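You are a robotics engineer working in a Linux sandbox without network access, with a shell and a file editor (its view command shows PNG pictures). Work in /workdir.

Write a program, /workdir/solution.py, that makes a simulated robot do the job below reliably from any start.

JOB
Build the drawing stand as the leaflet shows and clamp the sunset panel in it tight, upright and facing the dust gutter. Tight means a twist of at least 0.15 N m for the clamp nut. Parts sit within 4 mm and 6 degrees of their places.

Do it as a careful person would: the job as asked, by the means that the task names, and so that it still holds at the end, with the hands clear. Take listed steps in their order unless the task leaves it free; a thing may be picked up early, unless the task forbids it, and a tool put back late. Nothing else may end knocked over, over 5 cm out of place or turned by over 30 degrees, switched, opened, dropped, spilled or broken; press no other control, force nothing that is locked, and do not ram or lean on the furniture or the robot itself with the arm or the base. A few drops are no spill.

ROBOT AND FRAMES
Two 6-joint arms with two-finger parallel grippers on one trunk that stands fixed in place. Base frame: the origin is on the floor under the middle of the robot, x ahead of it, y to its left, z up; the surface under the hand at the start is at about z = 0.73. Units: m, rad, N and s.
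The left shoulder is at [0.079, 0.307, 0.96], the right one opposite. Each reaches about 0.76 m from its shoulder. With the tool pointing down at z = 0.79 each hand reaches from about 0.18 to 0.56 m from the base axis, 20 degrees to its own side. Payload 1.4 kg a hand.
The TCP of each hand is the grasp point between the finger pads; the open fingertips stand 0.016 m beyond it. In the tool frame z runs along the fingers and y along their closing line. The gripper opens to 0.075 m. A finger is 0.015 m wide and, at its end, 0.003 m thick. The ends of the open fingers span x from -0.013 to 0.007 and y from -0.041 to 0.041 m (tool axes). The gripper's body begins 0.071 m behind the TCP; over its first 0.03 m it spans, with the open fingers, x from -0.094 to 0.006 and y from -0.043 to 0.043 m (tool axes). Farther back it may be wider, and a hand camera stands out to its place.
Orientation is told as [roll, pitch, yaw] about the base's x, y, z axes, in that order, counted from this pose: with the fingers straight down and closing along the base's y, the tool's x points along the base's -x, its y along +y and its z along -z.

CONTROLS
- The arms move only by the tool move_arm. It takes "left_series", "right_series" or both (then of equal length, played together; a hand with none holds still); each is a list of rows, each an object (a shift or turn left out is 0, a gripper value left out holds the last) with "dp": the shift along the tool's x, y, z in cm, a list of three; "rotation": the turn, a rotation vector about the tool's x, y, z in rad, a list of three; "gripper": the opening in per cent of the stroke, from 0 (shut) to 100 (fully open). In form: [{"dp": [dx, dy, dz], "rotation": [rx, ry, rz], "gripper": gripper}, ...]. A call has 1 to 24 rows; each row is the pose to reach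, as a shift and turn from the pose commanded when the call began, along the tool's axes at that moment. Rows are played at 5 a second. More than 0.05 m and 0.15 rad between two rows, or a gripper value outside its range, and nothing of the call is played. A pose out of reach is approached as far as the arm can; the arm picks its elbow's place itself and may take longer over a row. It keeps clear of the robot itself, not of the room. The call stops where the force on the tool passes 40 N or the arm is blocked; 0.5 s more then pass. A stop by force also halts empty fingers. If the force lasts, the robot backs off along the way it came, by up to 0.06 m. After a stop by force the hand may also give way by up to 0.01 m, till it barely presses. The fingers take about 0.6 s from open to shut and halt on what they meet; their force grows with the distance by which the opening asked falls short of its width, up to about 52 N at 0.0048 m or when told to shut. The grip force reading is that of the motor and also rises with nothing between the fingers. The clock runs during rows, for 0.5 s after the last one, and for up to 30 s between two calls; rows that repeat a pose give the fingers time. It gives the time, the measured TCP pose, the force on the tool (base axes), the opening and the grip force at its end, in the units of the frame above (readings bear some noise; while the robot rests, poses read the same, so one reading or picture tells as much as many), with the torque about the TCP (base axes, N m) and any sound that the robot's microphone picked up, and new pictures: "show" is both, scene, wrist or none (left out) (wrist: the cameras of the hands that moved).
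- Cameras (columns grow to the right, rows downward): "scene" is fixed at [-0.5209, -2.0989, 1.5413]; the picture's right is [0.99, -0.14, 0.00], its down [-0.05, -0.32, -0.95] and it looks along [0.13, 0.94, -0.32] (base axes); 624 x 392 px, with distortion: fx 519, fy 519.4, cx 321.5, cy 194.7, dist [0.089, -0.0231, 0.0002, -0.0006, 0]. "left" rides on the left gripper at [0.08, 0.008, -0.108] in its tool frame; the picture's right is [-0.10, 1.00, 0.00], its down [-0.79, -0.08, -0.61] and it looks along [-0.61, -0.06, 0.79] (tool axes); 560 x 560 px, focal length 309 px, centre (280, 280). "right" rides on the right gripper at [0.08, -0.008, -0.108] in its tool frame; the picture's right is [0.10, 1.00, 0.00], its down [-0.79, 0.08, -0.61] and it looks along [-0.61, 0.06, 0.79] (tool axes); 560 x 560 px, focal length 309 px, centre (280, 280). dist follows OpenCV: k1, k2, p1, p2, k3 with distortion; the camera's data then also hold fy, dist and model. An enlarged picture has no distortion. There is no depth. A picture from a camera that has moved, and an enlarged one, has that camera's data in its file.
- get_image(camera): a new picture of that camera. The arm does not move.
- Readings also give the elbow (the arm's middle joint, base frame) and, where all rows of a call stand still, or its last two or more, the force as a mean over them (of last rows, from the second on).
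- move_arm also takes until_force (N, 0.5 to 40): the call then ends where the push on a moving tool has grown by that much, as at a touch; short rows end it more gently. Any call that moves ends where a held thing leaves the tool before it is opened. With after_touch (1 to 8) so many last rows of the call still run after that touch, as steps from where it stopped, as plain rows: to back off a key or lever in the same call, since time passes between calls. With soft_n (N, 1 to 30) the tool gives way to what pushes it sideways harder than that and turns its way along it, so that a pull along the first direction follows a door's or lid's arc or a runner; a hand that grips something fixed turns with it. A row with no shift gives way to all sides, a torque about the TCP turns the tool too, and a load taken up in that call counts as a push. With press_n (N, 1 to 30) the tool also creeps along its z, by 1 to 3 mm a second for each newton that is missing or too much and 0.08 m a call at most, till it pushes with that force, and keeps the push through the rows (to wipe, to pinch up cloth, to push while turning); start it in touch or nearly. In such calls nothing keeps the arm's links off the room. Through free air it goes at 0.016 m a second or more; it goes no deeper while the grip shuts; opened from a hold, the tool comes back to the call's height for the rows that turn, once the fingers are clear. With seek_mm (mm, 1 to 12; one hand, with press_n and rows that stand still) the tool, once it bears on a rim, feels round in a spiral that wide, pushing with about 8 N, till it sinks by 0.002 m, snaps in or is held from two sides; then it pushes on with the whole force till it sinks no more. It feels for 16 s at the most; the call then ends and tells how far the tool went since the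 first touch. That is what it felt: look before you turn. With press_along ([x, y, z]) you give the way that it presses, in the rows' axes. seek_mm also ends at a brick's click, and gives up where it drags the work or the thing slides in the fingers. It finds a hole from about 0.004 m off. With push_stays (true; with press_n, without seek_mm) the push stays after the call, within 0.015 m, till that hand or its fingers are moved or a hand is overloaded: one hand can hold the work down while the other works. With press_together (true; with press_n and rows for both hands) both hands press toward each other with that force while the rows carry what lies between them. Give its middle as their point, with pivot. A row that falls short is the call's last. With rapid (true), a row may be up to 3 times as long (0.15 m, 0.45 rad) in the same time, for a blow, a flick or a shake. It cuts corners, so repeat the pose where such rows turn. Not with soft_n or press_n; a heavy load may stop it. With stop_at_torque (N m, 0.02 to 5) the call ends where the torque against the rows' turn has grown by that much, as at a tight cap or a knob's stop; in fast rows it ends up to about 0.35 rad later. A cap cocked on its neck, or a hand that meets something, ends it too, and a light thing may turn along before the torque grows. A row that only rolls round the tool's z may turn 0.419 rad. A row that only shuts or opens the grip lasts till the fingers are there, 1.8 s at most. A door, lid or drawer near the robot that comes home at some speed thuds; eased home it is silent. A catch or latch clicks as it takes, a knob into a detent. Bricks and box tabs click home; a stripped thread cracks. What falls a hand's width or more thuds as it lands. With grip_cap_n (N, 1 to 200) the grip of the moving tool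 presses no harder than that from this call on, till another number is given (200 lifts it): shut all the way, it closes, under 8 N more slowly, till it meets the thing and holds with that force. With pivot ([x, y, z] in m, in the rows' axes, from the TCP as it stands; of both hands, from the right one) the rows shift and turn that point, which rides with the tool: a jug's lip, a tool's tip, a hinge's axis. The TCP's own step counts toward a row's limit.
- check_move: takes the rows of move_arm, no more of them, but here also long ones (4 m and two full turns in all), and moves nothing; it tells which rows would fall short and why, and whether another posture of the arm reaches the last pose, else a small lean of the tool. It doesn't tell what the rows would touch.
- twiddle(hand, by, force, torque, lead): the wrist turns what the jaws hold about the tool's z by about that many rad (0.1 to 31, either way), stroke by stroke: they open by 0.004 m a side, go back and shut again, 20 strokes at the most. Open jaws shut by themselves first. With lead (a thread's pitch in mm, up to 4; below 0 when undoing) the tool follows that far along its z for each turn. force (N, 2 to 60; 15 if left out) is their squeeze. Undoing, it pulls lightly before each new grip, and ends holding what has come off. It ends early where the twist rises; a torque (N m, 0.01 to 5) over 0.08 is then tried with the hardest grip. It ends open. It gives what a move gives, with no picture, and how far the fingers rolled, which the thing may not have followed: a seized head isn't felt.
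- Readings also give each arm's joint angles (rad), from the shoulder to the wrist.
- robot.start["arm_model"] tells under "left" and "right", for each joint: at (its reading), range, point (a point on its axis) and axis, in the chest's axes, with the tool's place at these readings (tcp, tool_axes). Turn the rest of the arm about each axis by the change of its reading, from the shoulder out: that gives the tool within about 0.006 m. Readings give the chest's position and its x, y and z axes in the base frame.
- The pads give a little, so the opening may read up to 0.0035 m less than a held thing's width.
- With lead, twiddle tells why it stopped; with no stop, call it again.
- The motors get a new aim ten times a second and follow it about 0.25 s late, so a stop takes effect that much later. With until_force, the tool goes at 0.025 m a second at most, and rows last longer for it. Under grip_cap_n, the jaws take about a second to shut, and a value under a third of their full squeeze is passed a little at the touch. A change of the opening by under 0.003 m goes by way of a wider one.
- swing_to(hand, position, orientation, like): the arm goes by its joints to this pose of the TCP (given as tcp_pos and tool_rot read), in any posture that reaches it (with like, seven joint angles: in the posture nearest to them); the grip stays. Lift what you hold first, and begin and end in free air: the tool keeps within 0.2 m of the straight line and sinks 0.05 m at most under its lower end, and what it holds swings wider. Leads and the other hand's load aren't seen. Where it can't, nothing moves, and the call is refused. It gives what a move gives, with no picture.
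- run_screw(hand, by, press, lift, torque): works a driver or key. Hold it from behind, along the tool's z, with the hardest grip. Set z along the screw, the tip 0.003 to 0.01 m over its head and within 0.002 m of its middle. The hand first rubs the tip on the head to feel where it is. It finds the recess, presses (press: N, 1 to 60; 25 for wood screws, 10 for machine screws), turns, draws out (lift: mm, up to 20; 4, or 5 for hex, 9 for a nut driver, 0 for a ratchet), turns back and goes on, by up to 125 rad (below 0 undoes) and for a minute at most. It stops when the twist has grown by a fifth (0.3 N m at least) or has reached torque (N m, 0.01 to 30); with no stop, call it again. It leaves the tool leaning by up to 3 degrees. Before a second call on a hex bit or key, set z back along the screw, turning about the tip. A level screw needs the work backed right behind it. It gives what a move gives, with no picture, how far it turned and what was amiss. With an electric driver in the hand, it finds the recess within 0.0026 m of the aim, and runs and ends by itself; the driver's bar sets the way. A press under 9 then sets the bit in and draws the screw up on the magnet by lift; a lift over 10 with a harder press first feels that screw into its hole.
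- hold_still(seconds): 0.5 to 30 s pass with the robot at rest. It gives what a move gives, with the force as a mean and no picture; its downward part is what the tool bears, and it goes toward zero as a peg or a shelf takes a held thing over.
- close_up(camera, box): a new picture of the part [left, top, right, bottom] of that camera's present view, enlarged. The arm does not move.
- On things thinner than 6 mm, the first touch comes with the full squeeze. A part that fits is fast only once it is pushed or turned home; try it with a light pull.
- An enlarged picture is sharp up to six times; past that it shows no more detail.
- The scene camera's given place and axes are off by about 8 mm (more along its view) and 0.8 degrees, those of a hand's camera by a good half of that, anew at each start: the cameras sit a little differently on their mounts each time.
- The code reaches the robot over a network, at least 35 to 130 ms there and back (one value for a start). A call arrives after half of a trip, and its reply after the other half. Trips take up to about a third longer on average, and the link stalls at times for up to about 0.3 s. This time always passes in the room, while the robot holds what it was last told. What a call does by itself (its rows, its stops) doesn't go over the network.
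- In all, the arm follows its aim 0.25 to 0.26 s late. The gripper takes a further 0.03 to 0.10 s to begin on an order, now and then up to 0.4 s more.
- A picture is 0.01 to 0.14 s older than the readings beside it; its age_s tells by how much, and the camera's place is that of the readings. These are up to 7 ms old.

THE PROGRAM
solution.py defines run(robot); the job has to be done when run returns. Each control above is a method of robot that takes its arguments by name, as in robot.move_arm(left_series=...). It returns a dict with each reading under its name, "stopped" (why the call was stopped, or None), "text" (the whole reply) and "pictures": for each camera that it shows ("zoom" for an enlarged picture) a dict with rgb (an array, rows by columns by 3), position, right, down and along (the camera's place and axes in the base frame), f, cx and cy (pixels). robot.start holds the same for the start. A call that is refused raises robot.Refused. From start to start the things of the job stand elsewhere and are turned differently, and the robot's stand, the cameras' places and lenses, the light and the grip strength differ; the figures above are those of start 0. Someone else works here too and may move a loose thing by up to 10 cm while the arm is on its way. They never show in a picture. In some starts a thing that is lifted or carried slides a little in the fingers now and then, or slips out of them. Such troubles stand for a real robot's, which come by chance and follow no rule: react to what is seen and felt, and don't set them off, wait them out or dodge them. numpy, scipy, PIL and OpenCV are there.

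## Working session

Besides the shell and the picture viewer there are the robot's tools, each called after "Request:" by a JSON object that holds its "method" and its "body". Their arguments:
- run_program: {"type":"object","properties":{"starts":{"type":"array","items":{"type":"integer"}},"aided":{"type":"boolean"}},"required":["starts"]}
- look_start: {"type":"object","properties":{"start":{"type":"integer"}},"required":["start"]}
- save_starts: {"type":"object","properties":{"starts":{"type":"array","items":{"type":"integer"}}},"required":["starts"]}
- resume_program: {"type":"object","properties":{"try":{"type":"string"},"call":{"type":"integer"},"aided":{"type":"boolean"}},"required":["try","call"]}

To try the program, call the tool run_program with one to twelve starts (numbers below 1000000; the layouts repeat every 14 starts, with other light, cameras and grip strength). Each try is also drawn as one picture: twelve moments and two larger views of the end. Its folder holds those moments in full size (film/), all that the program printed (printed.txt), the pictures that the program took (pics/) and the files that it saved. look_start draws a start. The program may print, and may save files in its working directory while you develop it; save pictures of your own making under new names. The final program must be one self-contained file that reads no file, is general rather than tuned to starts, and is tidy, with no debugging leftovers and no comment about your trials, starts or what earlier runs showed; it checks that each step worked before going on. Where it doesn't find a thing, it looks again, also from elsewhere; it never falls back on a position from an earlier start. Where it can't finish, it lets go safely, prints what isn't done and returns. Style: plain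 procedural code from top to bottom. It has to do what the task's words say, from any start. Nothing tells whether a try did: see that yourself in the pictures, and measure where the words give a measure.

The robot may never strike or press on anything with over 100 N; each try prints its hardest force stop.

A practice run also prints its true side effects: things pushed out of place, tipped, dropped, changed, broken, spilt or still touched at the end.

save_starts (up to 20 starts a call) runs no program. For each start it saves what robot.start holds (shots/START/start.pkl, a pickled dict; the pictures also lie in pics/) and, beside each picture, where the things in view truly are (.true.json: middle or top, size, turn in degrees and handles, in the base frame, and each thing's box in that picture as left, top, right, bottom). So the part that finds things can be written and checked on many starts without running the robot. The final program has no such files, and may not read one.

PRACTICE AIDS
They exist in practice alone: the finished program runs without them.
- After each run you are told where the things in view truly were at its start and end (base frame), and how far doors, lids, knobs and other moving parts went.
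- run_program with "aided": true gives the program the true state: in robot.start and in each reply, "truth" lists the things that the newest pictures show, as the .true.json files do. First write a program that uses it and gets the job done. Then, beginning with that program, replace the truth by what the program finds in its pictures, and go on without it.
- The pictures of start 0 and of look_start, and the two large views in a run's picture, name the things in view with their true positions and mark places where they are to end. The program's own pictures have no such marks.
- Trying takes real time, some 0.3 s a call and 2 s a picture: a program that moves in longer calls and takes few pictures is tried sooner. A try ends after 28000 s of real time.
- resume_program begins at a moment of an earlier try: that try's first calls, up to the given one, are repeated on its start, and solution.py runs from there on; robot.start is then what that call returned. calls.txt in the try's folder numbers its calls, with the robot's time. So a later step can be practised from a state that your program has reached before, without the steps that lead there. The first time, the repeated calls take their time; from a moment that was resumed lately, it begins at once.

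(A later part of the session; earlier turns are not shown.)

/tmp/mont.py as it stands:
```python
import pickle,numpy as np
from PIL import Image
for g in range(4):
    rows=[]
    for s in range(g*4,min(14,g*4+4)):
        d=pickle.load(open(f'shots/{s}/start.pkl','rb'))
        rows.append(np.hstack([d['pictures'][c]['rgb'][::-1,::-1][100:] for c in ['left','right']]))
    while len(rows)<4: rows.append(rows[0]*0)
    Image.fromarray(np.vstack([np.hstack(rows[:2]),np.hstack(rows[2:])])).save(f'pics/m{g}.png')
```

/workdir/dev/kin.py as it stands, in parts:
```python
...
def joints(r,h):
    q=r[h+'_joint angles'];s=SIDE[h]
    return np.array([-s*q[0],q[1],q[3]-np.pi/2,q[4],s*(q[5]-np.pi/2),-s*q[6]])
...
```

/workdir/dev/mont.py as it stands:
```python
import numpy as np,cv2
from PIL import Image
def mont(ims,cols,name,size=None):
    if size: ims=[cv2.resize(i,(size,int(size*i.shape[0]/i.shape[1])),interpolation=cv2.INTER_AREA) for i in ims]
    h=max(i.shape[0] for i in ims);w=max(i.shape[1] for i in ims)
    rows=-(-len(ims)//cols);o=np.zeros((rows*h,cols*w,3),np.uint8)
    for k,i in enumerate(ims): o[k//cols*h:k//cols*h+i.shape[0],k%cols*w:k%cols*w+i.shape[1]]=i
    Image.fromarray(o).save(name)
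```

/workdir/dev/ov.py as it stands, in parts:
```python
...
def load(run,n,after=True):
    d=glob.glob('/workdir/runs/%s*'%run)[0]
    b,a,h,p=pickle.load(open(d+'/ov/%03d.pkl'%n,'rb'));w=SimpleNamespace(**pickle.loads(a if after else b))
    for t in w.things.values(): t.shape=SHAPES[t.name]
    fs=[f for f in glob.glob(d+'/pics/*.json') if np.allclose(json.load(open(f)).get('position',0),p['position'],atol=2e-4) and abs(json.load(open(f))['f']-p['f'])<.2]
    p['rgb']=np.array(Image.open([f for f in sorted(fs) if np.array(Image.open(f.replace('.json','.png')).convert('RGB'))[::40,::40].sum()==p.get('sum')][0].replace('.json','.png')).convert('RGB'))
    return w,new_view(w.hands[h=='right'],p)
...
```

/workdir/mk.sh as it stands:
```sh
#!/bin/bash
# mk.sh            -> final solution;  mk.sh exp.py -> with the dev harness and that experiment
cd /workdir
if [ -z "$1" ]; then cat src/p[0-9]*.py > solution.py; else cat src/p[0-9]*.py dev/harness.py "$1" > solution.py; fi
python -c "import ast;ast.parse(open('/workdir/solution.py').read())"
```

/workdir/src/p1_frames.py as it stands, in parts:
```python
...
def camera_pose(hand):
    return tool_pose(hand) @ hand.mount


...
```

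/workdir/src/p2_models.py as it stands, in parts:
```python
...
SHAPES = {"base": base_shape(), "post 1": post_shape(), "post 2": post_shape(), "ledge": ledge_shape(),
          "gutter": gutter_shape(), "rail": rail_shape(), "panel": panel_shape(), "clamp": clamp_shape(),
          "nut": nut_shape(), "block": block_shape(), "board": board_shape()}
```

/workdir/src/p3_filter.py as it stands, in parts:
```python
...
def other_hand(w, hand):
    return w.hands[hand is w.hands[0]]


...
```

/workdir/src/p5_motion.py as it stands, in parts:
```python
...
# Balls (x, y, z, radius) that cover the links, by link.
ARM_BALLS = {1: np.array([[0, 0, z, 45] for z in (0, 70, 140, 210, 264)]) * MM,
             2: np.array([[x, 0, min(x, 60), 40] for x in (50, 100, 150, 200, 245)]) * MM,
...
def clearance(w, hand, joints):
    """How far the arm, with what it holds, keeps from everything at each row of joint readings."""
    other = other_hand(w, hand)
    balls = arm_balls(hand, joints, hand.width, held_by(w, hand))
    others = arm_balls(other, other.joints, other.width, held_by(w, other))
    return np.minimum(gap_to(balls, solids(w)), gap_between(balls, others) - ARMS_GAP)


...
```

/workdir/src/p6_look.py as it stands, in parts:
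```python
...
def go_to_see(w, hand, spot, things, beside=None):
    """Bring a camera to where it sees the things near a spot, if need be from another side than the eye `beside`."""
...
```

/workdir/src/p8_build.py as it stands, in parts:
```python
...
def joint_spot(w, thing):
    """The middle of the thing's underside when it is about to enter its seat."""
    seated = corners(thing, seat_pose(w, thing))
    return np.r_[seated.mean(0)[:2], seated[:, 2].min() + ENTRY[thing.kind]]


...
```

```bash
cd /workdir && cat src/p6*.py src/p7*.py
```

```text
# ---------------------------------------------------------------- looking

def take_view(w, hand, zoom_on=None):
    """A new picture, enlarged round the given points of the room if they fill only a small part of it."""
    picture = None
    if zoom_on is not None:
        lens = w.robot.start["pictures"][hand.name]
        size, seen = len(lens["rgb"]), apply(inv(camera_pose(hand)), zoom_on)
        uv = lens["f"] * seen[:, :2] / np.maximum(seen[:, 2:], 0.01) + [lens["cx"], lens["cy"]]
        side = int(max(np.ptp(uv, axis=0).max() + 50, 160))
        if side < 0.8 * size:
            left, top = np.clip((uv.min(0) + uv.max(0) - side) / 2, 0, size - side).astype(int).tolist()
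            picture = w.robot.close_up(camera=hand.name, box=[left, top, left + side, top + side])["pictures"]["zoom"]
    picture = picture or w.robot.get_image(camera=hand.name)["pictures"][hand.name]
    note_joints(w, hand, picture_pose(picture) @ inv(hand.given_mount))
    return new_view(hand, picture)


def follow_things(w, view):
    """Fit all known things in a view, the surest first. Gives the fits, with `good` set on those learnt from."""
    def vagueness(thing):
        return w.cov.diagonal()[thing.at:thing.at + 6] @ [1, 1, 1, 0.01, 0.01, 0.01] / len(thing.shape.edges)

    fits = {}
    for thing in sorted(known(w), key=vagueness):
        fit = fit_thing(w, view, thing)
        if fit and fit.count >= 25:
            fits[thing.name], fit.good = fit, fit.share > 0.55 and fit.surprise < 35
            if fit.good:
                learn(w, fit.G, fit.change, fit.information)
    return fits


def look(w, hand, zoom_on=None):
    """Take a picture and learn from it. Gives the names of the things found where they were expected."""
    fits = follow_things(w, take_view(w, hand, zoom_on))
    return {name for name, fit in fits.items() if fit.good}


def corners(thing, T=None):
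    return apply(place_of(thing) if T is None else T, np.array(list(itertools.product(*thing.shape.bounds))))


def middle(thing):
    return corners(thing).mean(0)


def view_worth(w, hand, joints, spot, things):
    """How well the things' edges near a spot would show from this posture."""
    lens, present = w.robot.start["pictures"][hand.name], hand.joints
    view = SimpleNamespace(f=lens["f"], centre=np.array([lens["cx"], lens["cy"]]), size=len(lens["rgb"]))
    hand.joints, worth = joints, 0
    camera = camera_pose(hand)
    for thing in things:
        T = place_of(thing)
        points = apply(T, visible_edges(view, thing.shape, inv(camera) @ T, sight_blockers(w, hand, thing))[0])
        worth += math.log(1 + (0.15 + np.exp(-norm(points - spot, axis=1) / 0.04)).sum()) / len(things)
    hand.joints = present
    return worth - 0.7 * math.log(norm(camera[:3, 3] - spot))


def go_to_see(w, hand, spot, things, beside=None):
    """Bring a camera to where it sees the things near a spot, if need be from another side than the eye `beside`."""
    bearing, rise, roll, reach, dip = w.random.uniform([-PI, 0.2, -1, 0.19, 0.1], [PI, 1.45, 1, 0.36, 0.45], (4000, 5)).T
    cameras = frame(spot) @ turn(Z, bearing) @ turn(X, PI / 2 + rise) @ turn(Z, roll) @ shift(z=-reach)
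    joints, room = joints_for(hand, cameras @ turn(X, -dip) @ inv(hand.mount))
    merit = -0.4 * norm((joints - hand.joints) * JOINT_LEVER, axis=1)
    if beside is not None:
        merit += 0.8 * norm(np.cross(cameras[:, :3, 2], (spot - beside) / norm(spot - beside)), axis=1)
    chosen = np.flatnonzero(room > 0.08)[:300]
    chosen = chosen[clearance(w, hand, joints[chosen]) > 0.035][:30]
    for k in sorted(chosen, key=lambda k: -merit[k] - view_worth(w, hand, joints[k], spot, things))[:3]:
        try:
            return travel(w, hand, joints[k], STROKE) is None
        except Failed:
            continue
    return False


# ---------------------------------------------------------------- taking things and putting them down

def grips_at(point, closing, width, depths, cost=0.0):
    """Tool poses in a thing's frame that pinch it at a point (mm), closing along a level direction, from all round."""
    about, depth, flip = (v.ravel() for v in np.meshgrid(np.radians(np.arange(0, 360, 5)), depths, (0, PI)))
    tools = frame(np.array(point) * MM) @ turn(Z, closing + flip) @ turn(Y, about) @ DOWN @ shift(z=(depth - 16) * MM)
    return [SimpleNamespace(tool=T, width=width * MM, cost=cost + 0.06 * (max(depths) - d)) for T, d in zip(tools, depth)]


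def grip_table(grips, upright=0.6):
    """Grips as arrays. `upright` is the cost of a radian between the fingers and the thing's own downward direction."""
    tools = np.array([g.tool for g in grips])
    return SimpleNamespace(tools=tools, widths=np.array([g.width for g in grips]),
                           costs=np.array([g.cost for g in grips]) + upright * np.arccos(np.clip(-tools[:, 2, 2], -1, 1)))


GRIPS = {
    "post": grip_table([g for s in (-1, 1) for g in grips_at((0, 0, 85 * s), PI / 2, 18, (6, 7), 0.3)
                        + grips_at((0, 0, 64 * s), PI / 2, 26, (5, 7)) + grips_at((0, 0, 45 * s), PI / 2, 26, (5, 7))], 0),
    "ledge": grip_table([g for x in (0, -15, 15, -30, 30, -44, 44) for g in grips_at((x, 0, 16), 0, 36, (5, 10), abs(x) / 100)]),
    "gutter": grip_table([g for x in (0, -25, 25, -55, 55) for g in grips_at((x, 0, 14), 0, 34, (4, 7), abs(x) / 60)]),
    "rail": grip_table([g for x in (0, -20, 20, -40, 40) for g in grips_at((x, 0, 14), 0, 22, (5, 10), abs(x) / 60)]
                       + [g for a in range(6) for g in grips_at((0, 0, 38), a * PI / 6, 6, (5, 10), 3)]),
    "clamp": grip_table([g for y in (0, -12, 12) for g in grips_at((0, y, 17), PI / 2, 50, (6, 10), abs(y) / 40)]
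                        + [g for x in (0, -12, 12) for g in grips_at((x, 0, 15), 0, 53, (6, 10), abs(x) / 40)]),
    "nut": grip_table([g for a in range(12) for g in grips_at((0, 0, 9), a * PI / 12, 28, (4, 6))]),
}
SYMMETRIES = {"post": [np.eye(4), turn(X, PI), turn(Y, PI), turn(Z, PI)], "gutter": [np.eye(4), turn(Z, PI)],
              "rail": [np.eye(4), turn(Z, PI)], "nut": list(turn(Z, np.arange(24) * PI / 12))}
RESTING = {"post": shift(z=0.009) @ turn(X, PI / 2)}
# The hand may come at a light thing askew (about the vertical, and leaning sideways): it turns as the fingers shut.
SKEWS = np.array(list(itertools.product((0, -0.15, 0.15, -0.3, 0.3, -0.45, 0.45), (0, -0.15, 0.15, -0.3, 0.3))))
LET_GO = {"gutter": 0.007}
IN_HAND = [0.002, 0.001, 0.002, 0.02, 0.04, 0.02]
NUDGED = [0.002, 0.002, 0.0002, 0.002, 0.002, 0.015]
JUST_PUT = [0.003, 0.003, 0.001, 0.01, 0.01, 0.03]


def backed_off(tools, distance):
    """The same tool poses, drawn back between straight up and along the fingers."""
    way = [0, 0, 1] - tools[..., :3, 2] - tools[..., 2:3, 1] * tools[..., :3, 1]
    return frame(distance * way / norm(way, axis=-1, keepdims=True).clip(0.1)) @ tools


def reach_cost(hand, *stages):
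    """The cost of nearing a joint's limit, for tool poses given stage by stage; infinite where out of reach."""
    room = np.min([joints_for(hand, tools)[1] for tools in stages], 0)
    return np.where(room > 0.02, 6 * np.maximum(0.15 - room, 0), np.inf)


def touch_cost(w, hand, costs, openings, without, *stages):
    """Add to finite costs that of coming near anything with the open hand; infinite where it would touch."""
    costs, around = costs.copy(), solids(w, without)
    fingers = len(finger_balls(0))
    for tools, opening in itertools.product(stages, np.unique(openings)):
        chosen = np.isfinite(costs) & (openings == opening)
        if chosen.any():
            balls = arm_balls(hand, joints_for(hand, tools[chosen])[0], min(opening, STROKE))
            arm_gap, finger_gap = gap_to(balls[:, :-fingers], around), gap_to(balls[:, -fingers:], around)
            costs[chosen] += np.where(np.minimum(arm_gap, finger_gap) > 0.0012, 50 * np.maximum(0.012 - arm_gap, 0), np.inf)
    return costs


def ways_to_take(w, hand, thing, T, chosen, skews=SKEWS):
    """For each chosen grip on a thing at T: the least cost of taking it so, the tool pose, and the opening."""
    grips = GRIPS[thing.kind]
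    square = T @ grips.tools[chosen]
    ways = SimpleNamespace(costs=np.full(len(square), np.inf), tools=square.copy(), openings=np.zeros(len(square)))
    for swivel, lean in skews:
        if 4 * abs(swivel) + 6 * abs(lean) > ways.costs.min(initial=np.inf) + 0.7:
            continue
        tips = frame((square @ shift(z=0.01))[:, :3, 3])
        tools = shift(z=0.02 * abs(lean)) @ tips @ turn(Z, swivel) @ inv(tips) @ square
        tools = tools @ shift(z=0.01) @ turn(X, lean) @ shift(z=-0.01)
        reach = grips.costs[chosen] + 4 * abs(swivel) + 6 * abs(lean) + reach_cost(hand, tools, backed_off(tools, 0.05))
        for play_room, extra in ((0.024, 0), (0.012, 0.5)):
            openings = grips.widths[chosen] * (1 + swivel ** 2) + play_room + 0.02 * abs(swivel)
            costs = np.where((reach + extra < ways.costs) & (tools[:, 2, 2] < 0), reach + extra, np.inf)
            costs = touch_cost(w, hand, costs, openings, (), tools, backed_off(tools, 0.02), backed_off(tools, 0.05))
            better = costs < ways.costs
            ways.costs[better], ways.tools[better], ways.openings[better] = costs[better], tools[better], openings[better]
    return ways


def cost_to_put(w, hand, thing, T, chosen, height):
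    """The cost, for each chosen grip, of lowering a thing to T from this height and letting go."""
    grips = GRIPS[thing.kind]
    tools = T @ grips.tools[chosen]
    stages = tools, shift(z=height) @ tools, backed_off(tools, 0.03)
    openings = grips.widths[chosen] + LET_GO.get(thing.kind, 0.012)
    return touch_cost(w, hand, reach_cost(hand, *stages), openings, [thing.name], *stages)


def outline_gap(thing, poses, T, bounds):
    """How far, seen from above, a thing at each of these poses stays from a box at T."""
    ours = corners(thing, poses)[..., :2]
    theirs = apply(T, np.array(list(itertools.product(*bounds))))[:, :2]
    axes = np.concatenate([poses[:, :2, :3], np.broadcast_to(T[:2, :3], (len(poses), 2, 3))], 2) + 1e-9
    axes = axes / norm(axes, axis=1, keepdims=True)
    a, b = ours @ axes, theirs @ axes
    return np.maximum(a.min(1) - b.max(1), b.min(1) - a.max(1)).max(1)


def free_room(w, thing, poses):
    """How far, seen from above, a thing at each of these poses stays from all other things."""
    around = [(place_of(t), t.shape.bounds) for t in known(w) if t is not thing and t.kind != "board"]
    around += [(place_of(w.things["board"]), box) for box in NEIGHBOURS]
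    return np.min([outline_gap(thing, poses, *other) for other in around], 0)


def resting_places(w, thing):
    """Poses in which a thing can lie flat on the table or on the board, clear of the others and of the building site."""
    board, base = w.things["board"], w.things["base"]
    x, y, yaw = (v.ravel() for v in np.meshgrid(np.arange(0.25, 0.54, 0.035), np.arange(-0.54, 0.5, 0.045), np.arange(12) * PI / 6))
    poses = shift(x, y, TABLE_Z) @ turn(Z, yaw) @ RESTING.get(thing.kind, np.eye(4))
    on_board = apply(inv(place_of(board)), corners(thing, poses))
    on_board = ((abs(on_board[..., 0]) < 0.36) & (on_board[..., 1] > 0.01)).all(1)
    poses[on_board, 2, 3] += BOARD_Z - TABLE_Z
    flat = on_board | (outline_gap(thing, poses, place_of(board), board.shape.bounds) > 0.012)
    room = np.minimum(free_room(w, thing, poses), outline_gap(thing, poses, building_site(w), base.shape.bounds) - 0.01)
    return poses[flat & (room > 0.025)]


def best_move(takes, put_costs, chosen, goal):
    """The cheapest pairing of taking and putting, given both for each hand."""
    moves = []
    for (hand, ways), costs, indices in zip(takes, put_costs, chosen):
        if len(indices):
            k = np.argmin(ways.costs[indices] + costs)
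            grip = indices[k]
            moves.append(SimpleNamespace(hand=hand, grip=grip, tool=ways.tools[grip], opening=ways.openings[grip],
                                         cost=ways.costs[grip] + costs[k], goal=goal))
    return min(moves, key=lambda move: move.cost, default=SimpleNamespace(cost=np.inf))


def plan_move(w, thing, goal=None, height=0.03, allowed=True):
    """How to bring a thing to a goal with one of the allowed grips: at once (`final`) or by way of a resting place.

    Without a goal, the thing is only put out of the way.
    """
    grips = GRIPS[thing.kind]
    takes = [(hand, ways_to_take(w, hand, thing, place_of(thing), slice(None))) for hand in w.hands]
    takeable = [np.flatnonzero(np.isfinite(ways.costs)) for _, ways in takes]
    best, final_costs = SimpleNamespace(cost=np.inf), np.full((2, len(grips.costs)), np.inf)
    fitting = np.flatnonzero(np.broadcast_to(allowed, grips.costs.shape))
    for symmetry in [] if goal is None else SYMMETRIES.get(thing.kind, [np.eye(4)]):
        costs = [cost_to_put(w, hand, thing, goal @ symmetry, fitting, height) for hand in w.hands]
        final_costs[:, fitting] = np.minimum(final_costs[:, fitting], costs)
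        best = min(best, best_move(takes, costs, [fitting] * 2, goal @ symmetry), key=lambda move: move.cost)
    best.final = True
    if best.cost < 2.5:
        return best
    places = resting_places(w, thing)
    takeable = [indices[np.argsort(ways.costs[indices])[:40]] for indices, (_, ways) in zip(takeable, takes)]
    onward = [np.argsort(costs + grips.costs)[:min(30, np.isfinite(costs).sum())] for costs in final_costs]

    def rough(choices, costs):
        by_hand = [reach_cost(hand, places[:, None] @ grips.tools[k[::3]]) + c[k[::3]]
                   for hand, k, c in zip(w.hands, choices, costs)]
        return np.concatenate(by_hand, 1).min(1, initial=20)

    distance = norm(places[:, :2, 3] - (place_of(thing) if goal is None else goal)[:2, 3], axis=1)
    guess = distance + 2 * rough(takeable, [ways.costs for _, ways in takes]) + rough(onward, final_costs + grips.costs)
    for k in np.argsort(guess + w.random.random(len(guess)) * 0.3)[:25]:
        costs = [cost_to_put(w, hand, thing, places[k], indices, 0.04) for hand, indices in zip(w.hands, takeable)]
        move = best_move(takes, costs, takeable, places[k])
        later = [ways_to_take(w, hand, thing, places[k], indices, SKEWS[:1]).costs + costs[indices]
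                 for hand, indices, costs in zip(w.hands, onward, final_costs)]
        move.cost, move.final = move.cost + 1.5 + distance[k] + np.concatenate(later).min(initial=20), False
        best = min(best, move, key=lambda m: m.cost)
    if not np.isfinite(best.cost):
        raise Failed(f"no hand can take the {thing.name} where it lies")
    return best


def take(w, thing, move):
    """Close a hand on a thing as planned, looking on the way, and lift it."""
    hand, grips = move.hand, GRIPS[thing.kind]
    aim = inv(place_of(thing)) @ move.tool
    park(w, other_hand(w, hand))
    travel(w, hand, postures_for(hand, backed_off(move.tool, 0.05)), STROKE)
    for distance in (0.02, 0):
        add_doubt(w, thing, NUDGED)
        if thing.name not in look(w, hand):
            raise Failed(f"the {thing.name} is not where it was")
        glide(w, hand, backed_off(place_of(thing) @ aim, distance), 0.008, distance == 0, move.opening)
    set_grip(w, hand, 0)
    if abs(hand.width - grips.widths[move.grip] + 0.001) > 0.004:
        glide(w, hand, backed_off(tool_pose(hand), 0.04), 0.005, opening=move.opening)
        raise Failed(f"the fingers missed the {thing.name}")
    assume(w, thing, hand, tool_pose(hand) @ inv(grips.tools[move.grip]), IN_HAND, tool_pose(hand))
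    glide(w, hand, backed_off(tool_pose(hand), 0.05), 0.01)
    if thing.name not in look(w, hand):
        raise Failed(f"the {thing.name} is not in the hand")


def let_go(w, thing, carrier, doubt, back=0.04):
    hand = thing.carrier
    assume(w, thing, carrier, place_of(thing), doubt)
    set_grip(w, hand, hand.width + LET_GO.get(thing.kind, 0.012) + 0.001)
    glide(w, hand, backed_off(tool_pose(hand), back), 0.01)


def put_down(w, thing, goal):
    hand = thing.carrier
    travel(w, hand, postures_for(hand, shift(z=0.035) @ goal @ inv(thing.pose)))
    look(w, hand)
    glide(w, hand, shift(z=0.001) @ goal @ inv(thing.pose), 0.006)
    let_go(w, thing, None, JUST_PUT)
    look(w, hand)
```

```bash
cd /workdir && cat src/p8*.py dev/harness.py dev/e1.py dev/ov.py dev/common.py
```

```text
# ---------------------------------------------------------------- the stand

SEATS = {"post 1": shift(-0.07, 0.04, 0.105), "post 2": shift(0.07, 0.04, 0.105), "ledge": shift(0, 0.012, 0.03),
         "gutter": shift(0, -0.035, 0.0255), "rail": shift(0, 0.04, 0.18), "panel": shift(0, 0.022, 0.0385),
         "clamp": shift(0, 0.0324, 0.19), "nut": shift(0, 0.04, 0.212)}


def building_site(w):
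    """On the table before the drawing board, the gutter's recess towards the robot: there the hands reach every step."""
    board = place_of(w.things["board"])
    edge = board[:3, 3] + board[:3, 0] * (-0.1 - board[1, 3]) / board[1, 0]
    return shift(min(edge[0] - 0.072, 0.325), -0.1, TABLE_Z) @ turn(Z, heading(board))


def peg_grip(base_pose, peg, yaw, tilt):
    """Tool poses that pinch one of the base's pegs (-1 or 1) with the fingertips."""
    spot = base_pose @ shift(0.08 * peg, 0.005, 0.0375)
    return spot @ turn(Z, yaw) @ turn(Y, -tilt) @ DOWN @ shift(-0.001 - 0.003 * tilt, 0, -0.0105)


def carry_way(A, B):
    """The base's poses as it is lifted at A, carried over the other parts and lowered at B."""
    over = [shift(*T[:2, 3], 0.795) @ turn(Z, heading(T)) for T in (A, B)]
    return np.array([A, over[0], *between(*over, 5), B])


def plan_carry(w, goal):
    """For each hand its peg, its tilt and its yaws along the way, to carry the base to a goal; None if there are none."""
    way = carry_way(place_of(w.things["base"]), goal)
    yaw, roll, tilt = (v.ravel() for v in np.meshgrid(np.arange(18) * PI / 9, (-1.2, -0.6, 0, 0.6, 1.2), (0, 0.3, 0.6)))
    yaws = yaw + np.array([0, 0, 0.2, 0.4, 0.6, 0.8, 1, 1])[:, None] * roll
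    plans = []
    for left_peg in (-1, 1):
        if (way[:, 1, 0] * left_peg).min() < -0.45:
            continue
        options = []
        for hand in w.hands:
            tools = peg_grip(way[:, None], left_peg * hand.side, yaws, tilt)
            costs = reach_cost(hand, *tools) + 0.3 * abs(roll) + 1.5 * tilt
            costs = touch_cost(w, hand, costs, np.full(len(costs), 0.02), ["base"], *tools[[0, 1, 3, 5, 7]])
            best = np.argsort(costs)[:25]
            balls = arm_balls(hand, joints_for(hand, tools[:, best])[0], 0)[..., :-len(finger_balls(0)), :]
            options.append((best, costs[best], balls))
        (lefts, left_costs, left_balls), (rights, right_costs, right_balls) = options
        gap = np.min([gap_between(a[:, None], b) for a, b in zip(left_balls, right_balls)], 0)
        total = left_costs[:, None] + right_costs + np.where(gap > ARMS_GAP, 60 * np.maximum(0.04 - gap, 0), np.inf)
        i, j = np.unravel_index(total.argmin(), total.shape)
        if np.isfinite(total[i, j]):
            plans.append((total[i, j], [(left_peg * hand.side, yaws[:, k], tilt[k]) for hand, k in zip(w.hands, (lefts[i], rights[j]))]))
    return min(plans, key=lambda plan: plan[0])[1] if plans else None


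def move_both(w, poses, pace, opening=None):
    """Take both tools together, in straight pieces, through their lists of poses."""
    poses = [[aimed_pose(hand), *way] for hand, way in zip(w.hands, poses)]
    rows = [[], []]
    for k in range(1, len(poses[0])):
        steps = np.array([untwist(inv(way[k - 1]) @ way[k]) for way in poses])
        count = int(max(norm(steps[:, :3], axis=1).max(), norm(steps[:, 3:], axis=1).max() / 5) / pace) + 1
        for own, hand, way in zip(rows, w.hands, poses):
            own += list(postures_for(hand, between(way[k - 1], way[k], count)))
    return play(w, list(zip(w.hands, rows)), opening)


def carry_base(w, goal, plan):
    base = w.things["base"]

    def grips(way):
        return [peg_grip(way, peg, yaws, tilt) for peg, yaws, tilt in plan]

    for hand in w.hands:
        park(w, hand)
    for hand, tools in zip(w.hands, grips(place_of(base))):
        travel(w, hand, postures_for(hand, shift(z=0.03) @ tools[0]), 0.03)
    add_doubt(w, base, NUDGED)
    if not all(["base" in look(w, hand) for hand in w.hands]):
        raise Failed("the base is not where it was")
    ways = grips(carry_way(place_of(base), shift(z=0.001) @ goal))
    move_both(w, [way[:1] for way in ways], 0.006)
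    move_both(w, [way[:1] for way in ways], 0.006, 0)
    move_both(w, [way[1:2] for way in ways], 0.008)
    move_both(w, [way[2:-1] for way in ways], 0.015)
    move_both(w, [way[-1:] for way in ways], 0.006)
    move_both(w, [way[-1:] for way in ways], 0.006, 0.03)
    assume(w, base, None, goal, [0.004, 0.004, 0.003, 0.04, 0.04, 0.04])
    move_both(w, [shift(z=0.05) @ way[-1:] for way in ways], 0.015)
    for hand in w.hands:
        look(w, hand)


def seat_pose(w, thing):
    """Where the thing belongs, turned (if it is symmetric) the way nearest to how it is now."""
    poses = place_of(w.things["base"]) @ SEATS[thing.name] @ SYMMETRIES.get(thing.kind, [np.eye(4)])
    return poses[norm(untwist(inv(place_of(thing)) @ poses)[:, 3:], axis=1).argmin()]


SURVEY = np.array([[-0.7, -0.15, -0.05, 1.42, 0, -0.5], [-0.3, 0.35, -0.15, 1.25, -0.15, 1.3], [-0.35, 0.28, 0.08, 0.7, -0.7, 0.7],
                   [-0.55, 0.4, -0.7, 1.42, 0.15, -0.4], [0.2, 0.35, -0.65, 1.42, 0, 0.1], [0.3, -0.2, 0.15, 1.42, 0, 0]])


def mirrored(hand, joints):
    return joints * [hand.side, 1, 1, 1, hand.side, hand.side]


# How far above its seat each part first meets the stand, and where on the base that happens.
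ENTRY = {"post": 0.02, "ledge": 0.014, "gutter": 0.0045, "rail": 0.02, "panel": 0.0155, "clamp": 0.025, "nut": 0.015}


def joint_spot(w, thing):
    """The middle of the thing's underside when it is about to enter its seat."""
    seated = corners(thing, seat_pose(w, thing))
    return np.r_[seated.mean(0)[:2], seated[:, 2].min() + ENTRY[thing.kind]]


def seat_miss(w, thing):
    """How far the corners of the thing's underside are from their seats, in the base's axes."""
    seated = corners(thing, seat_pose(w, thing))
    return ((corners(thing) - seated) @ place_of(w.things["base"])[:3, :3])[np.argsort(seated[:, 2])[:4]]


def above_seat(w, thing, height):
    """The tool pose that holds the thing this high above its seat."""
    return shift(z=height) @ seat_pose(w, thing) @ inv(thing.pose)


def look_twice(w, hand, thing):
    spot = joint_spot(w, thing)
    return look(w, hand) | look(w, other_hand(w, hand), np.r_[corners(thing), spot + 0.05 * np.eye(3), spot - 0.05 * np.eye(3)])


def underside(w, thing):
    """The corners of the held thing's underside, in the tool's frame."""
    return corners(thing, thing.pose)[np.argsort(corners(thing, seat_pose(w, thing))[:, 2])[:4]]



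# ======== DEV HARNESS
import pickle,time,os,traceback,sys
from PIL import Image
cv2.setNumThreads(1)
np.set_printoptions(precision=1,suppress=True,linewidth=200)
DEV=SimpleNamespace(n=0,log=None,truth={},t0=time.time(),w=None)
def say(*a):
    if DEV.log is None: DEV.log=open('dev.txt','w')
    print('%d'%DEV.n,*a,file=DEV.log,flush=True)
class Proxy:
    def __init__(s,robot): s.r=robot;s.start=robot.start;s.Refused=robot.Refused
    def __getattr__(s,name):
        def call(**k):
            DEV.n+=1
            r=getattr(s.r,name)(**k)
            for t in r.get('truth') or []: DEV.truth[t['name']]=t
            if name in('move_arm','twiddle','hold_still'):
                hs=[h for h in('left','right') if h+'_series' in k or k.get('hand')==h]
                extra=[l for l in r['text'].split('\n') if not l.startswith(('left_','right_','chest','time_s','left joints','right joints'))]
                say(' mv',*['%s%d p%s F%s M%s w%.1f g%.0f'%(h[0],len(k.get(h+'_series',[])),np.array(r[h+'_tcp_pos'])*1e3,np.array(r[h+'_force']),r[h+'_moment'],r[h+'_grip_width']*1e3,r[h+'_gripper_force']) for h in hs],{a:b for a,b in k.items() if 'series' not in a} or '',r['stopped'] or '',' | '.join(extra)[:300])
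            return r
        return call
def overlay(w,view,z=2):
    im=cv2.resize(view.picture['rgb'],None,fx=z,fy=z,interpolation=cv2.INTER_CUBIC)
    for t in known(w):
        T=as_seen(w,view.hand,t)[0];P,A=visible_edges(view,t.shape,T,sight_blockers(w,view.hand,t))
        for a in project(view,apply(T,P)): cv2.circle(im,tuple((((a+.5)*z-.5)*16).astype(int)),16,(0,0,255) if t.carrier is None else (0,255,0),-1,cv2.LINE_AA,4)
    return im
def dump(w):
    return pickle.dumps({k:v for k,v in vars(w).items() if k not in('robot','reading')})
_follow=follow_things
def follow_things(w,view,*a,**k):
    before=dump(w)
    fits=_follow(w,view,*a,**k)
    say('LOOK',view.hand.name[0],'f%.0f'%view.f,*['%s%s %.2f/%.0f/%d'%('' if f.good else '!',n.replace(' ',''),f.share,f.surprise,f.count) for n,f in fits.items()])
    os.makedirs('ov',exist_ok=True)
    pickle.dump((before,dump(w),view.hand.name,{**{k:v for k,v in view.picture.items() if k!='rgb'},'sum':view.picture['rgb'][::40,::40].sum()}),open('ov/%03d.pkl'%DEV.n,'wb'))
    return fits
def checkpoint(w,tag):
    pickle.dump((dump(w),w.robot.start,DEV.n),open('ck_%s.pkl'%tag.replace(' ',''),'wb'));say('CHECKPOINT',tag,'real %.0fs'%(time.time()-DEV.t0))
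def restore(robot,path):
    d,start,DEV.n=pickle.load(open(path,'rb'));w=SimpleNamespace(**pickle.loads(d));w.reading=robot.start;w.robot=Proxy(robot);w.robot.start=start
    for t in w.things.values(): t.shape=SHAPES[t.name]
    return w
def true_pose(t):
    n=t['name'];c=np.array(t['centre']);yaw=np.radians(t['yaw'])
    if n=='stand post': return frame(c)@turn(Z,yaw)@turn(X,PI/2)
    T=frame(c)@turn(Z,yaw)@shift(z=-t['size'][2]/2)
    if n=='drawing board': T=T@shift(y=-.245);T[2,3]=.73
    return T
NAMES={'stand base':'base','head rail':'rail','grooved ledge':'ledge','dust gutter':'gutter','sunset panel':'panel','panel clamp':'clamp','clamp nut':'nut','slotted block':'block','drawing board':'board'}
def truth_poses(truth):
    out={};k=1
    for t in truth:
        if t['name']=='stand post': out['post %d'%k]=true_pose(t);k+=1
        elif t['name'] in NAMES: out[NAMES[t['name']]]=true_pose(t)
    P=out['panel'].copy()
    P[2,3]=.739;out.setdefault('block',P@shift(y=-.002));P=P.copy();P[2,3]=.73;out.setdefault('board',P@shift(-.2,.023-.245))
    return out
def aided_start(robot):
    w=new_world(Proxy(robot))
    for n,T in truth_poses(robot.start['truth']).items():
        assume(w,w.things[n],None,T,[.003,.003,.0003,.001,.001,.02] if n in('board','block') else [.003,.003,.003,.07,.07,.02])
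    for hand in w.hands: park(w,hand)
    for hand in w.hands:
        for a in SURVEY:
            travel(w,hand,mirrored(hand,a));v=take_view(w,hand);follow_fingers(w,v);follow_things(w,v)
    return w
def off(w,t): return untwist(inv(seat_pose(w,t))@place_of(t))*1e3
def run(robot):
    try: experiment(robot)
    except Exception: say(traceback.format_exc());print(traceback.format_exc()[-600:])
def insert(w,t,front=0):
    hand=t.carrier;base=w.things['base'];e=ENTRY[t.kind]
    travel(w,hand,postures_for(hand,shift(x=-front)@above_seat(w,t,e+.02)))
    if front: look(w,hand);glide(w,hand,above_seat(w,t,e+.012),.008)
    say('see',go_to_see(w,other_hand(w,hand),joint_spot(w,t),[t,base],camera_pose(hand)[:3,3]))
    look_twice(w,hand,t);say('miss',seat_miss(w,t).ravel()*1e3,'off',off(w,t))
    for k in range(2):
        settle(w,hand,above_seat(w,t,e+.002),underside(w,t),.0005)
        look_twice(w,hand,t);say('miss',seat_miss(w,t).ravel()*1e3,'off',off(w,t))
        if abs(seat_miss(w,t)[:,:2]).max()<.0006: break
    ease(w,hand,shift(z=-np.linspace(.001,.008,8))@aimed_pose(hand))
    look_twice(w,hand,t);say('miss',seat_miss(w,t).ravel()*1e3,'off',off(w,t))
    ease(w,hand,shift(z=-np.linspace(.001,max(e-.003,.001),8))@aimed_pose(hand))
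    look_twice(w,hand,t);say('miss',seat_miss(w,t).ravel()*1e3,'off',off(w,t))
    let_go(w,t,base,JUST_PUT)
    look_twice(w,hand,t);say('RESULT',t.name,off(w,t))
def experiment(robot):
    w=restore(robot,'../012_start0/ck_took.pkl')
    insert(w,w.things['post 1']);checkpoint(w,'post 1')
    for n in ['post 2','ledge','gutter','rail']:
        t=w.things[n];m=plan_move(w,t,place_of(w.things['base'])@SEATS[n]);take(w,t,m)
        if not m.final:
            put_down(w,t,m.goal);m=plan_move(w,t,place_of(w.things['base'])@SEATS[n]);take(w,t,m)
        say('in hand',untwist(t.pose@GRIPS[t.kind].tools[m.grip])*1e3,untwist(GRIPS[t.kind].tools[m.grip]@DOWN)*1e3,m.cost);checkpoint(w,'took'+n)
        insert(w,t,.045*(n=='ledge'));checkpoint(w,n)
# ov.py RUN n1 n2 ... [-c cols] [-s size] [-raw]: overlays of pictures
from common import *
from PIL import Image
exec(open('/workdir/dev/harness.py').read().split('def overlay')[1].split('def dump')[0].join(['def overlay','']))
def load(run,n,after=True):
    d=glob.glob('/workdir/runs/%s*'%run)[0]
    b,a,h,p=pickle.load(open(d+'/ov/%03d.pkl'%n,'rb'));w=SimpleNamespace(**pickle.loads(a if after else b))
    for t in w.things.values(): t.shape=SHAPES[t.name]
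    fs=[f for f in glob.glob(d+'/pics/*.json') if np.allclose(json.load(open(f)).get('position',0),p['position'],atol=2e-4) and abs(json.load(open(f))['f']-p['f'])<.2]
    p['rgb']=np.array(Image.open([f for f in sorted(fs) if np.array(Image.open(f.replace('.json','.png')).convert('RGB'))[::40,::40].sum()==p.get('sum')][0].replace('.json','.png')).convert('RGB'))
    return w,new_view(w.hands[h=='right'],p)
if __name__=='__main__':
    a=sys.argv[2:];o={'-c':2,'-s':800}
    raw='-raw' in a
    if raw:a.remove('-raw')
    for k in o:
        if k in a: i=a.index(k);o[k]=int(a[i+1]);del a[i:i+2]
    ims=[]
    for n in a:
        w,v=load(sys.argv[1],int(n));im=cv2.resize(v.picture['rgb'],None,fx=2,fy=2,interpolation=cv2.INTER_CUBIC) if raw else overlay(w,v)
        cv2.putText(im,n,(10,40),0,1.3,(255,0,0),3);ims.append(im)
    mont(ims,o['-c'],'/workdir/tmp/a.png',o['-s'])
import glob,pickle,sys,time,json,copy
import numpy as np
np.set_printoptions(precision=2,suppress=True,linewidth=170)
for f in sorted(glob.glob('/workdir/src/p[0-9]*.py')): exec(compile(open(f).read(),f,'exec'))
from mont import mont
def true_pose(t):
    n=t['name'];c=np.array(t['centre']);yaw=np.radians(t['yaw'])
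    if n=='stand post': return frame(c)@turn(Z,yaw)@turn(X,PI/2)
    T=frame(c)@turn(Z,yaw)@shift(z=-t['size'][2]/2)
    if n=='drawing board': T=T@shift(y=-.245);T[2,3]=.73
    return T
NAMES={'stand base':'base','head rail':'rail','grooved ledge':'ledge','dust gutter':'gutter','sunset panel':'panel','panel clamp':'clamp','clamp nut':'nut','slotted block':'block','drawing board':'board'}
def truth_poses(truth):
    out={};k=1
    for t in truth:
        if t['name']=='stand post': out['post %d'%k]=true_pose(t);k+=1
        elif t['name'] in NAMES: out[NAMES[t['name']]]=true_pose(t)
    P=out['panel'].copy()
    P[2,3]=.739;out.setdefault('block',P@shift(y=-.002));P=P.copy();P[2,3]=.73;out.setdefault('board',P@shift(-.2,.023-.245))
    return out
def survey(s):
    return pickle.load(open(glob.glob('/workdir/runs/01[01]_start%d/log.pkl'%s)[0],'rb'))
def overlay(w,view,z=2,things=None,box=None):
    im=cv2.resize(view.picture['rgb'],None,fx=z,fy=z,interpolation=cv2.INTER_CUBIC)
    for t in things or known(w):
        T=as_seen(w,view.hand,t)[0];P,A=visible_edges(view,t.shape,T,sight_blockers(w,view.hand,t))
        for a in project(view,apply(T,P)): cv2.circle(im,tuple((((a+.5)*z-.5)*16).astype(int)),14,(0,0,255),-1,cv2.LINE_AA,4)
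    if box is not None: im=im[max(0,box[1]*z):box[3]*z,max(0,box[0]*z):box[2]*z]
    return im
```

View /workdir/start0/pics/000_scene.png

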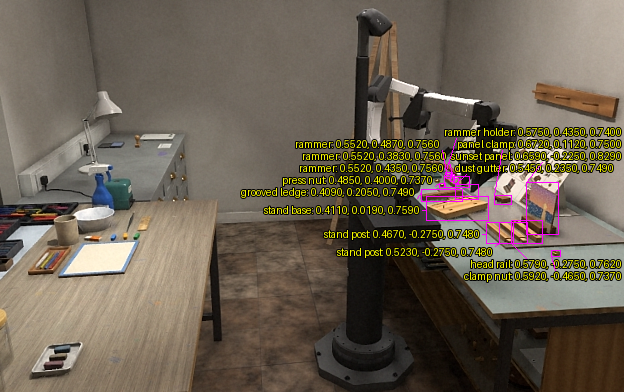

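```bash
cd /workdir && ls runs runs/015_start0 runs/015_start0/film && tail -30 runs/015_start0/dev.txt | cut -c1-250; cat dev/t_plan.py dev/t_carry.py dev/t_track.py dev/mont.py
```

```text
runs:
002_start1
003_start1
004_start1
005_start1
005_start2
006_start1
006_start11
006_start3
007_start1
008_start1
009_start12
009_start2
010_start0
010_start1
010_start2
010_start3
010_start4
010_start5
010_start6
011_start10
011_start11
011_start12
011_start13
011_start7
011_start8
011_start9
012_start0
012_start9
013_start0
014_start0
015_start0

runs/015_start0:
calls.txt
ck_post1.pkl
dev.txt
film
film.png
ov
pics
printed.txt
solution.py

runs/015_start0/film:
00_92s.png
01_98s.png
02_103s.png
03_110s.png
04_117s.png
05_124s.png
06_124s.png
07_131s.png
08_139s.png
09_146s.png
10_154s.png
11_158s.png
78 miss [-0.1 -2.  21.  -0.1 -1.9 21.  -0.  -2.  21.1 -0.  -1.9 21.1] off [ 0.   1.6 21.1  4.1 -0.2  2.8]
79  mv r8 p[359.  -30.4 923.3] F[-1.7 -1.2  5.6] M[-0.14, 0.25, 0.02] w25.2 g52   
80 LOOK r f309 post1 0.90/1/63 board 0.69/3/42 panel 0.80/5/152 rail 0.90/2/105 post2 0.86/2/79 ledge 0.88/1/56 block 0.80/1/61 gutter 0.65/1/89 clamp 0.84/0/110
81 LOOK l f309 board 0.93/0/68 ledge 0.97/0/123 gutter 0.90/0/136 clamp 0.87/0/110
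81 miss [-0.8  2.6 19.9 -0.8  2.6 19.9 -0.8  2.6 19.8 -0.8  2.6 19.8] off [ 0.9 -1.7 19.8 -9.4  0.3 -0.6]
82  mv r8 p[369.8 -28.4 920. ] F[-1.4 -1.3 11.9] M[-0.24, 0.24, 0.04] w25.2 g53   
83 LOOK r f309 !post1 0.37/0/63 panel 0.75/21/121 rail 0.93/1/103 post2 0.87/1/68 block 0.87/0/61 !gutter 0.36/4/77 clamp 0.85/11/110
84 LOOK l f415 board 0.97/1/68 ledge 0.99/1/124 gutter 0.82/1/136 clamp 0.94/0/110
84 miss [-1.8 26.7 20.3 -1.8 25.9 20.1 -2.4 26.8 18.9 -2.4 25.9 18.6] off [  1.3 -18.5  19.1 -82.  -10.  -33.4]
85  mv r1 p[359.8 -29.4 904.2] F[0.9 0.  0.4] M[0.02, -0.06, -0.02] w38.2 g0   heard: thud
86  mv r6 p[343.4 -28.5 939.1] F[-0.4 -0.5 -1.8] M[0.02, 0.02, 0.01] w38.2 g0   
87 LOOK r f309 board 0.93/5/45 panel 0.87/7/153 rail 0.91/2/109 post2 0.88/1/85 ledge 0.90/8/67 block 0.87/0/61 gutter 0.76/1/96 clamp 0.89/0/110 !post1 0.39/6/103
88 LOOK l f416 board 0.96/0/68 ledge 0.98/1/124 gutter 0.85/0/136 clamp 0.92/0/110
88 RESULT post 1 [  1.3 -18.5  19.1 -82.  -10.  -33.4]
88 CHECKPOINT post 1 real 92s
89  mv r24 p[ 462.5 -261.4  829.8] F[-4.8  0.9  0.2] M[-0.03, -0.03, 0.01] w38.2 g0   
90  mv r5 p[ 522.8 -356.8  806.6] F[-5.2  1.5  0.9] M[-0.05, -0.01, 0.02] w38.2 g0   
91  mv r1 p[ 523.1 -357.   807. ] F[-0.8 -1.2 -0.7] M[-0.01, 0.01, 0.01] w75.0 g0   
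92 LOOK r f309 board 1.00/2/36 rail 0.73/8/116 block 0.67/11/52 !post2 0.40/6/65
92 Traceback (most recent call last):
  File "solution.py", line 1333, in run
    try: experiment(robot)
         ~~~~~~~~~~^^^^^^^
  File "solution.py", line 1355, in experiment
    t=w.things[n];m=plan_move(w,t,place_of(w.things['base'])@SEATS[n]);take(w,t,m)
                                                                       ~~~~^^^^^^^
  File "solution.py", line 1099, in take
    raise Failed(f"the {thing.name} is not where it was")
<run_path>.Failed: the post 2 is not where it was

from common import *
for s in map(int,sys.argv[1:]):
    w=pickle.load(open('/workdir/tmp/w%d.pkl'%s,'rb'));T=w.things
    site=building_site(w);T['base'].pose=site;print('start',s,site[:2,3])
    for n in ['post 1','post 2','ledge','gutter','rail','panel','clamp','nut']:
        t=T[n]
        for k in range(3 if n!='panel' else 0):
            t0=time.time();g=GRIPS[t.kind]
            try: m=plan_move(w,t,site@SEATS[n],.03,allowed=(g.tools[:,2,2]<-.999) if n=='nut' else g.widths>.01)
            except Failed as e: print('  ',n,e);break
            G=g.tools[m.grip];sk=untwist(inv(place_of(t)@G)@m.tool)[3:]
            print('  ',n,m.hand.name,'final' if m.final else 'stage %s'%m.goal[:2,3],'cost %.1f'%m.cost,'at',G[:3,3]*1e3,'tilt %.0f'%np.degrees(np.arctan2(-G[2,0],-G[2,2])),'skew',sk,'%.1fs'%(time.time()-t0))
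            if m.final: break
            t.pose=m.goal
        t.pose=site@SEATS[n]
from common import *
for s in map(int,sys.argv[1:]):
    w=pickle.load(open('/workdir/tmp/w%d.pkl'%s,'rb'));t0=time.time()
    p=plan_carry(w,building_site(w))
    print(s,round(np.degrees(heading(place_of(w.things['base'])))),p and [(a,np.degrees(b[[0,-1]]),c) for a,b,c in p],'%.1f'%(time.time()-t0))
from common import *
def go(s,verbose=True):
    start,log=survey(s);w=new_world(SimpleNamespace(start=start));tp=truth_poses(start['truth'])
    for n,T in tp.items():
        d=[.003,.003,.003,.07,.07,.02]
        if n in('board','block'): d=[.003,.003,.0003,.001,.001,.02]
        assume(w,w.things[n],None,T,d)
    ims=[]
    for h,r,p in log:
        hand=w.hands[h=='right']
        for k in w.hands: note_joints(w,k,read_pose(r,k.name) if k is not hand else picture_pose(p)@inv(hand.given_mount))
        t0=time.time();v=new_view(hand,p);f=follow_fingers(w,v);txt='%s f%.2f/%.0f'%(h[0],f.share,f.surprise)
        for t in known(w):
            f=fit_thing(w,v,t)
            if f and f.count>30:
                ok=f.share>.55 and f.surprise<40
                txt+=' %s%s %.2f/%.0f'%('' if ok else '!',t.name[:3],f.share,f.surprise)
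                if ok: learn(w,f.G,f.change,f.information)
        if verbose: print(txt,'%.1fs'%(time.time()-t0))
        ims.append(overlay(w,v))
    for h in w.hands: print(h.name,untwist(inv(h.shoulder)@h.root)*1e3,h.zero*1e3,untwist(inv(h.given_mount)@h.mount)*1e3)
    for n,T in tp.items(): print(n,(place_of(w.things[n])[:3,3]-T[:3,3])*1e3,untwist(inv(T)@place_of(w.things[n]))[3:]*1e3)
    return w,ims
if __name__=='__main__':
    w,ims=go(int(sys.argv[1]));mont([ims[i] for i in(1,2,6,8)],2,'../tmp/a.png',900)
import numpy as np,cv2
from PIL import Image
def mont(ims,cols,name,size=None):
    if size: ims=[cv2.resize(i,(size,int(size*i.shape[0]/i.shape[1])),interpolation=cv2.INTER_AREA) for i in ims]
    h=max(i.shape[0] for i in ims);w=max(i.shape[1] for i in ims)
    rows=-(-len(ims)//cols);o=np.zeros((rows*h,cols*w,3),np.uint8)
    for k,i in enumerate(ims): o[k//cols*h:k//cols*h+i.shape[0],k%cols*w:k%cols*w+i.shape[1]]=i
    Image.fromarray(o).save(name)
```

```bash
cd /workdir && python - <<'E'
import re
s=open('src/p5_motion.py').read()
s=s.replace("for z in (0, 70, 140, 210, 264)","for z in (70, 140, 210, 264)")
open('src/p5_motion.py','w').write(s)
s=open('src/p6_look.py').read()
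s=s.replace("""    chosen = np.flatnonzero(room > 0.08)[:300]
    chosen = chosen[clearance(w, hand, joints[chosen]) > 0.035][:30]""","""    chosen = np.flatnonzero(room > 0.08)[:600]
    chosen = chosen[clearance(w, hand, joints[chosen]) > 0.03][:40]""")
open('src/p6_look.py','w').write(s)
E
cat > dev/t_see.py <<'E'
from ov import *
w,v=load('015',int(sys.argv[1]))
t=w.things['post 1'];hand=t.carrier
def travel(w,hand,j,o=None):
    hand.joints=j;c=camera_pose(hand);print(j,c[:3,3],c[:3,2],joint_spot(w,t))
for k in range(4):
    t0=time.time();print(go_to_see.__globals__.__setitem__('travel',travel),go_to_see(w,other_hand(w,hand),joint_spot(w,t),[t,w.things['base']],camera_pose(hand)[:3,3]),time.time()-t0)
E
ls runs/015_start0/ov; cd dev; OMP_NUM_THREADS=1 python t_see.py 77
```

```text
058.pkl
059.pkl
068.pkl
069.pkl
077.pkl
078.pkl
080.pkl
081.pkl
083.pkl
084.pkl
087.pkl
088.pkl
092.pklTraceback (most recent call last):
  File "/workdir/dev/t_see.py", line 7, in <module>
    t0=time.time();print(go_to_see.__globals__.__setitem__('travel',travel),go_to_see(w,other_hand(w,hand),joint_spot(w,t),[t,w.things['base']],camera_pose(hand)[:3,3]),time.time()-t0)
                                                                            ~~~~~~~~~^^^^^^^^^^^^^^^^^^^^^^^^^^^^^^^^^^^^^^^^^^^^^^^^^^^^^^^^^^^^^^^^^^^^^^^^^^^^^^^^^^^
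  File "/workdir/src/p6_look.py", line 72, in go_to_see
    for k in sorted(chosen, key=lambda k: -merit[k] - view_worth(w, hand, joints[k], spot, things))[:3]:
             ~~~~~~^^^^^^^^^^^^^^^^^^^^^^^^^^^^^^^^^^^^^^^^^^^^^^^^^^^^^^^^^^^^^^^^^^^^^^^^^^^^^^^^
  File "/workdir/src/p6_look.py", line 72, in <lambda>
    for k in sorted(chosen, key=lambda k: -merit[k] - view_worth(w, hand, joints[k], spot, things))[:3]:
                                                      ~~~~~~~~~~^^^^^^^^^^^^^^^^^^^^^^^^^^^^^^^^^^
  File "/workdir/src/p6_look.py", line 50, in view_worth
    lens, present = w.robot.start["pictures"][hand.name], hand.joints
                    ^^^^^^^
AttributeError: 'types.SimpleNamespace' object has no attribute 'robot'
```

```bash
cd /workdir/dev && python - <<'E'
s=open('ov.py').read()
s=s.replace("    for t in w.things.values(): t.shape=SHAPES[t.name]\n","    for t in w.things.values(): t.shape=SHAPES[t.name]\n    w.robot=SimpleNamespace(start={'pictures':{k:dict(f=309,cx=280,cy=280,rgb=np.zeros((560,560,3))) for k in('left','right')}})\n")
open('ov.py','w').write(s)
E
OMP_NUM_THREADS=1 python t_see.py 77; cd ..; ./mk.sh dev/e1.py
```

```text
[-0.43  0.82 -0.11  0.94 -0.84  1.65] [0.47 0.15 0.82] [-0.52 -0.85 -0.08] [ 0.36 -0.03  0.76]
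None True 0.9449751377105713
[-0.41  0.73 -0.    0.87 -0.99  1.51] [0.45 0.15 0.83] [-0.42 -0.9   0.07] [ 0.36 -0.03  0.76]
None True 0.6323788166046143
[-0.36  0.45  0.52  0.25 -0.97  1.24] [0.4  0.19 0.83] [-0.25 -0.96  0.08] [ 0.36 -0.03  0.76]
None True 0.6274657249450684
[-0.31  0.52  0.44  0.42 -1.01  1.53] [0.43 0.2  0.82] [-0.37 -0.93  0.08] [ 0.36 -0.03  0.76]
None True 0.6208047866821289
```

Request:
{"method": "resume_program", "body": {"try": "012_start0", "call": 55, "aided": true}}

```text
start 0: the program ran to its end; ended at 171 s after 42 calls; force stops 0; side effects: te post1 is still touched; picture: runs/016_start0/film.png
truly, at the start (base frame, m): stand base middle [0.411, 0.019, 0.759], turned -160.0 degrees; stand post middle [0.467, -0.275, 0.748], turned -180.0 degrees; stand post middle [0.523, -0.275, 0.748], turned -180.0 degrees; head rail middle [0.579, -0.275, 0.762], turned -90.0 degrees; grooved ledge middle [0.409, 0.205, 0.749], turned -175.0 degrees; dust gutter middle [0.545, 0.235, 0.749], turned -90.0 degrees; sunset panel middle [0.659, -0.225, 0.829], turned -90.0 degrees; panel clamp middle [0.672, 0.112, 0.75], turned 14.0 degrees; clamp nut middle [0.592, -0.465, 0.737], turned 171.0 degrees; press nut middle [0.485, 0.4, 0.737], turned -90.0 degrees; press nut middle [0.485, 0.47, 0.737], turned -90.0 degrees; rammer middle [0.552, 0.435, 0.756], turned -90.0 degrees; rammer middle [0.552, 0.383, 0.756], turned -90.0 degrees; rammer middle [0.552, 0.487, 0.756], turned -90.0 degrees; rammer holder middle [0.575, 0.435, 0.74], turned -90.0 degrees; rammer middle [0.598, 0.409, 0.756], turned -90.0 degrees
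truly, at the end (base frame, m): stand base middle [0.328, -0.101, 0.752], turned -88.0 degrees; stand post middle [0.366, -0.03, 0.835], turned 94.0 degrees; stand post middle [0.523, -0.285, 0.789], turned -179.0 degrees; head rail middle [0.579, -0.275, 0.762], turned -90.0 degrees; grooved ledge middle [0.409, 0.205, 0.749], turned -175.0 degrees; dust gutter middle [0.545, 0.235, 0.749], turned -90.0 degrees; sunset panel middle [0.659, -0.225, 0.829], turned -90.0 degrees; panel clamp middle [0.672, 0.112, 0.75], turned 14.0 degrees; clamp nut middle [0.592, -0.465, 0.737], turned 171.0 degrees; slotted block middle [0.657, -0.225, 0.753], turned -90.0 degrees; drawing board middle [0.682, -0.025, 0.734], turned -90.0 degrees; pastel travel box middle [0.58, -0.363, 0.446], turned -90.0 degrees; long divider middle [0.435, -0.363, 0.429], turned -90.0 degrees; press nut middle [0.485, 0.4, 0.737], turned -90.0 degrees; press nut middle [0.485, 0.47, 0.737], turned -90.0 degrees; drawing board middle [0.665, -0.363, 0.419], turned -90.0 degrees
l last):
  File "solution.py", line 1333, in run
    try: experiment(robot)
         ~~~~~~~~~~^^^^^^^
  File "solution.py", line 1359, in experiment
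    insert(w,t,.045*(n=='ledge'));checkpoint(w,n)
    ~~~~~~^^^^^^^^^^^^^^^^^^^^^^^
  File "solution.py", line 1337, in insert
    travel(w,hand,postures_for(hand,shift(x=-front)@above_seat(w,t,e+.02)))
                  ~~~~~~~~~~~~^^^^^^^^^^^^^^^^^^^^^^^^^^^^^^^^^^^^^^^^^^^^
  File "solution.py", line 797, in postures_for
    raise Failed(f"a pose is out of the {hand.name} arm's reach")
<run_path>.Failed: a pose is out of the right arm's reach
```

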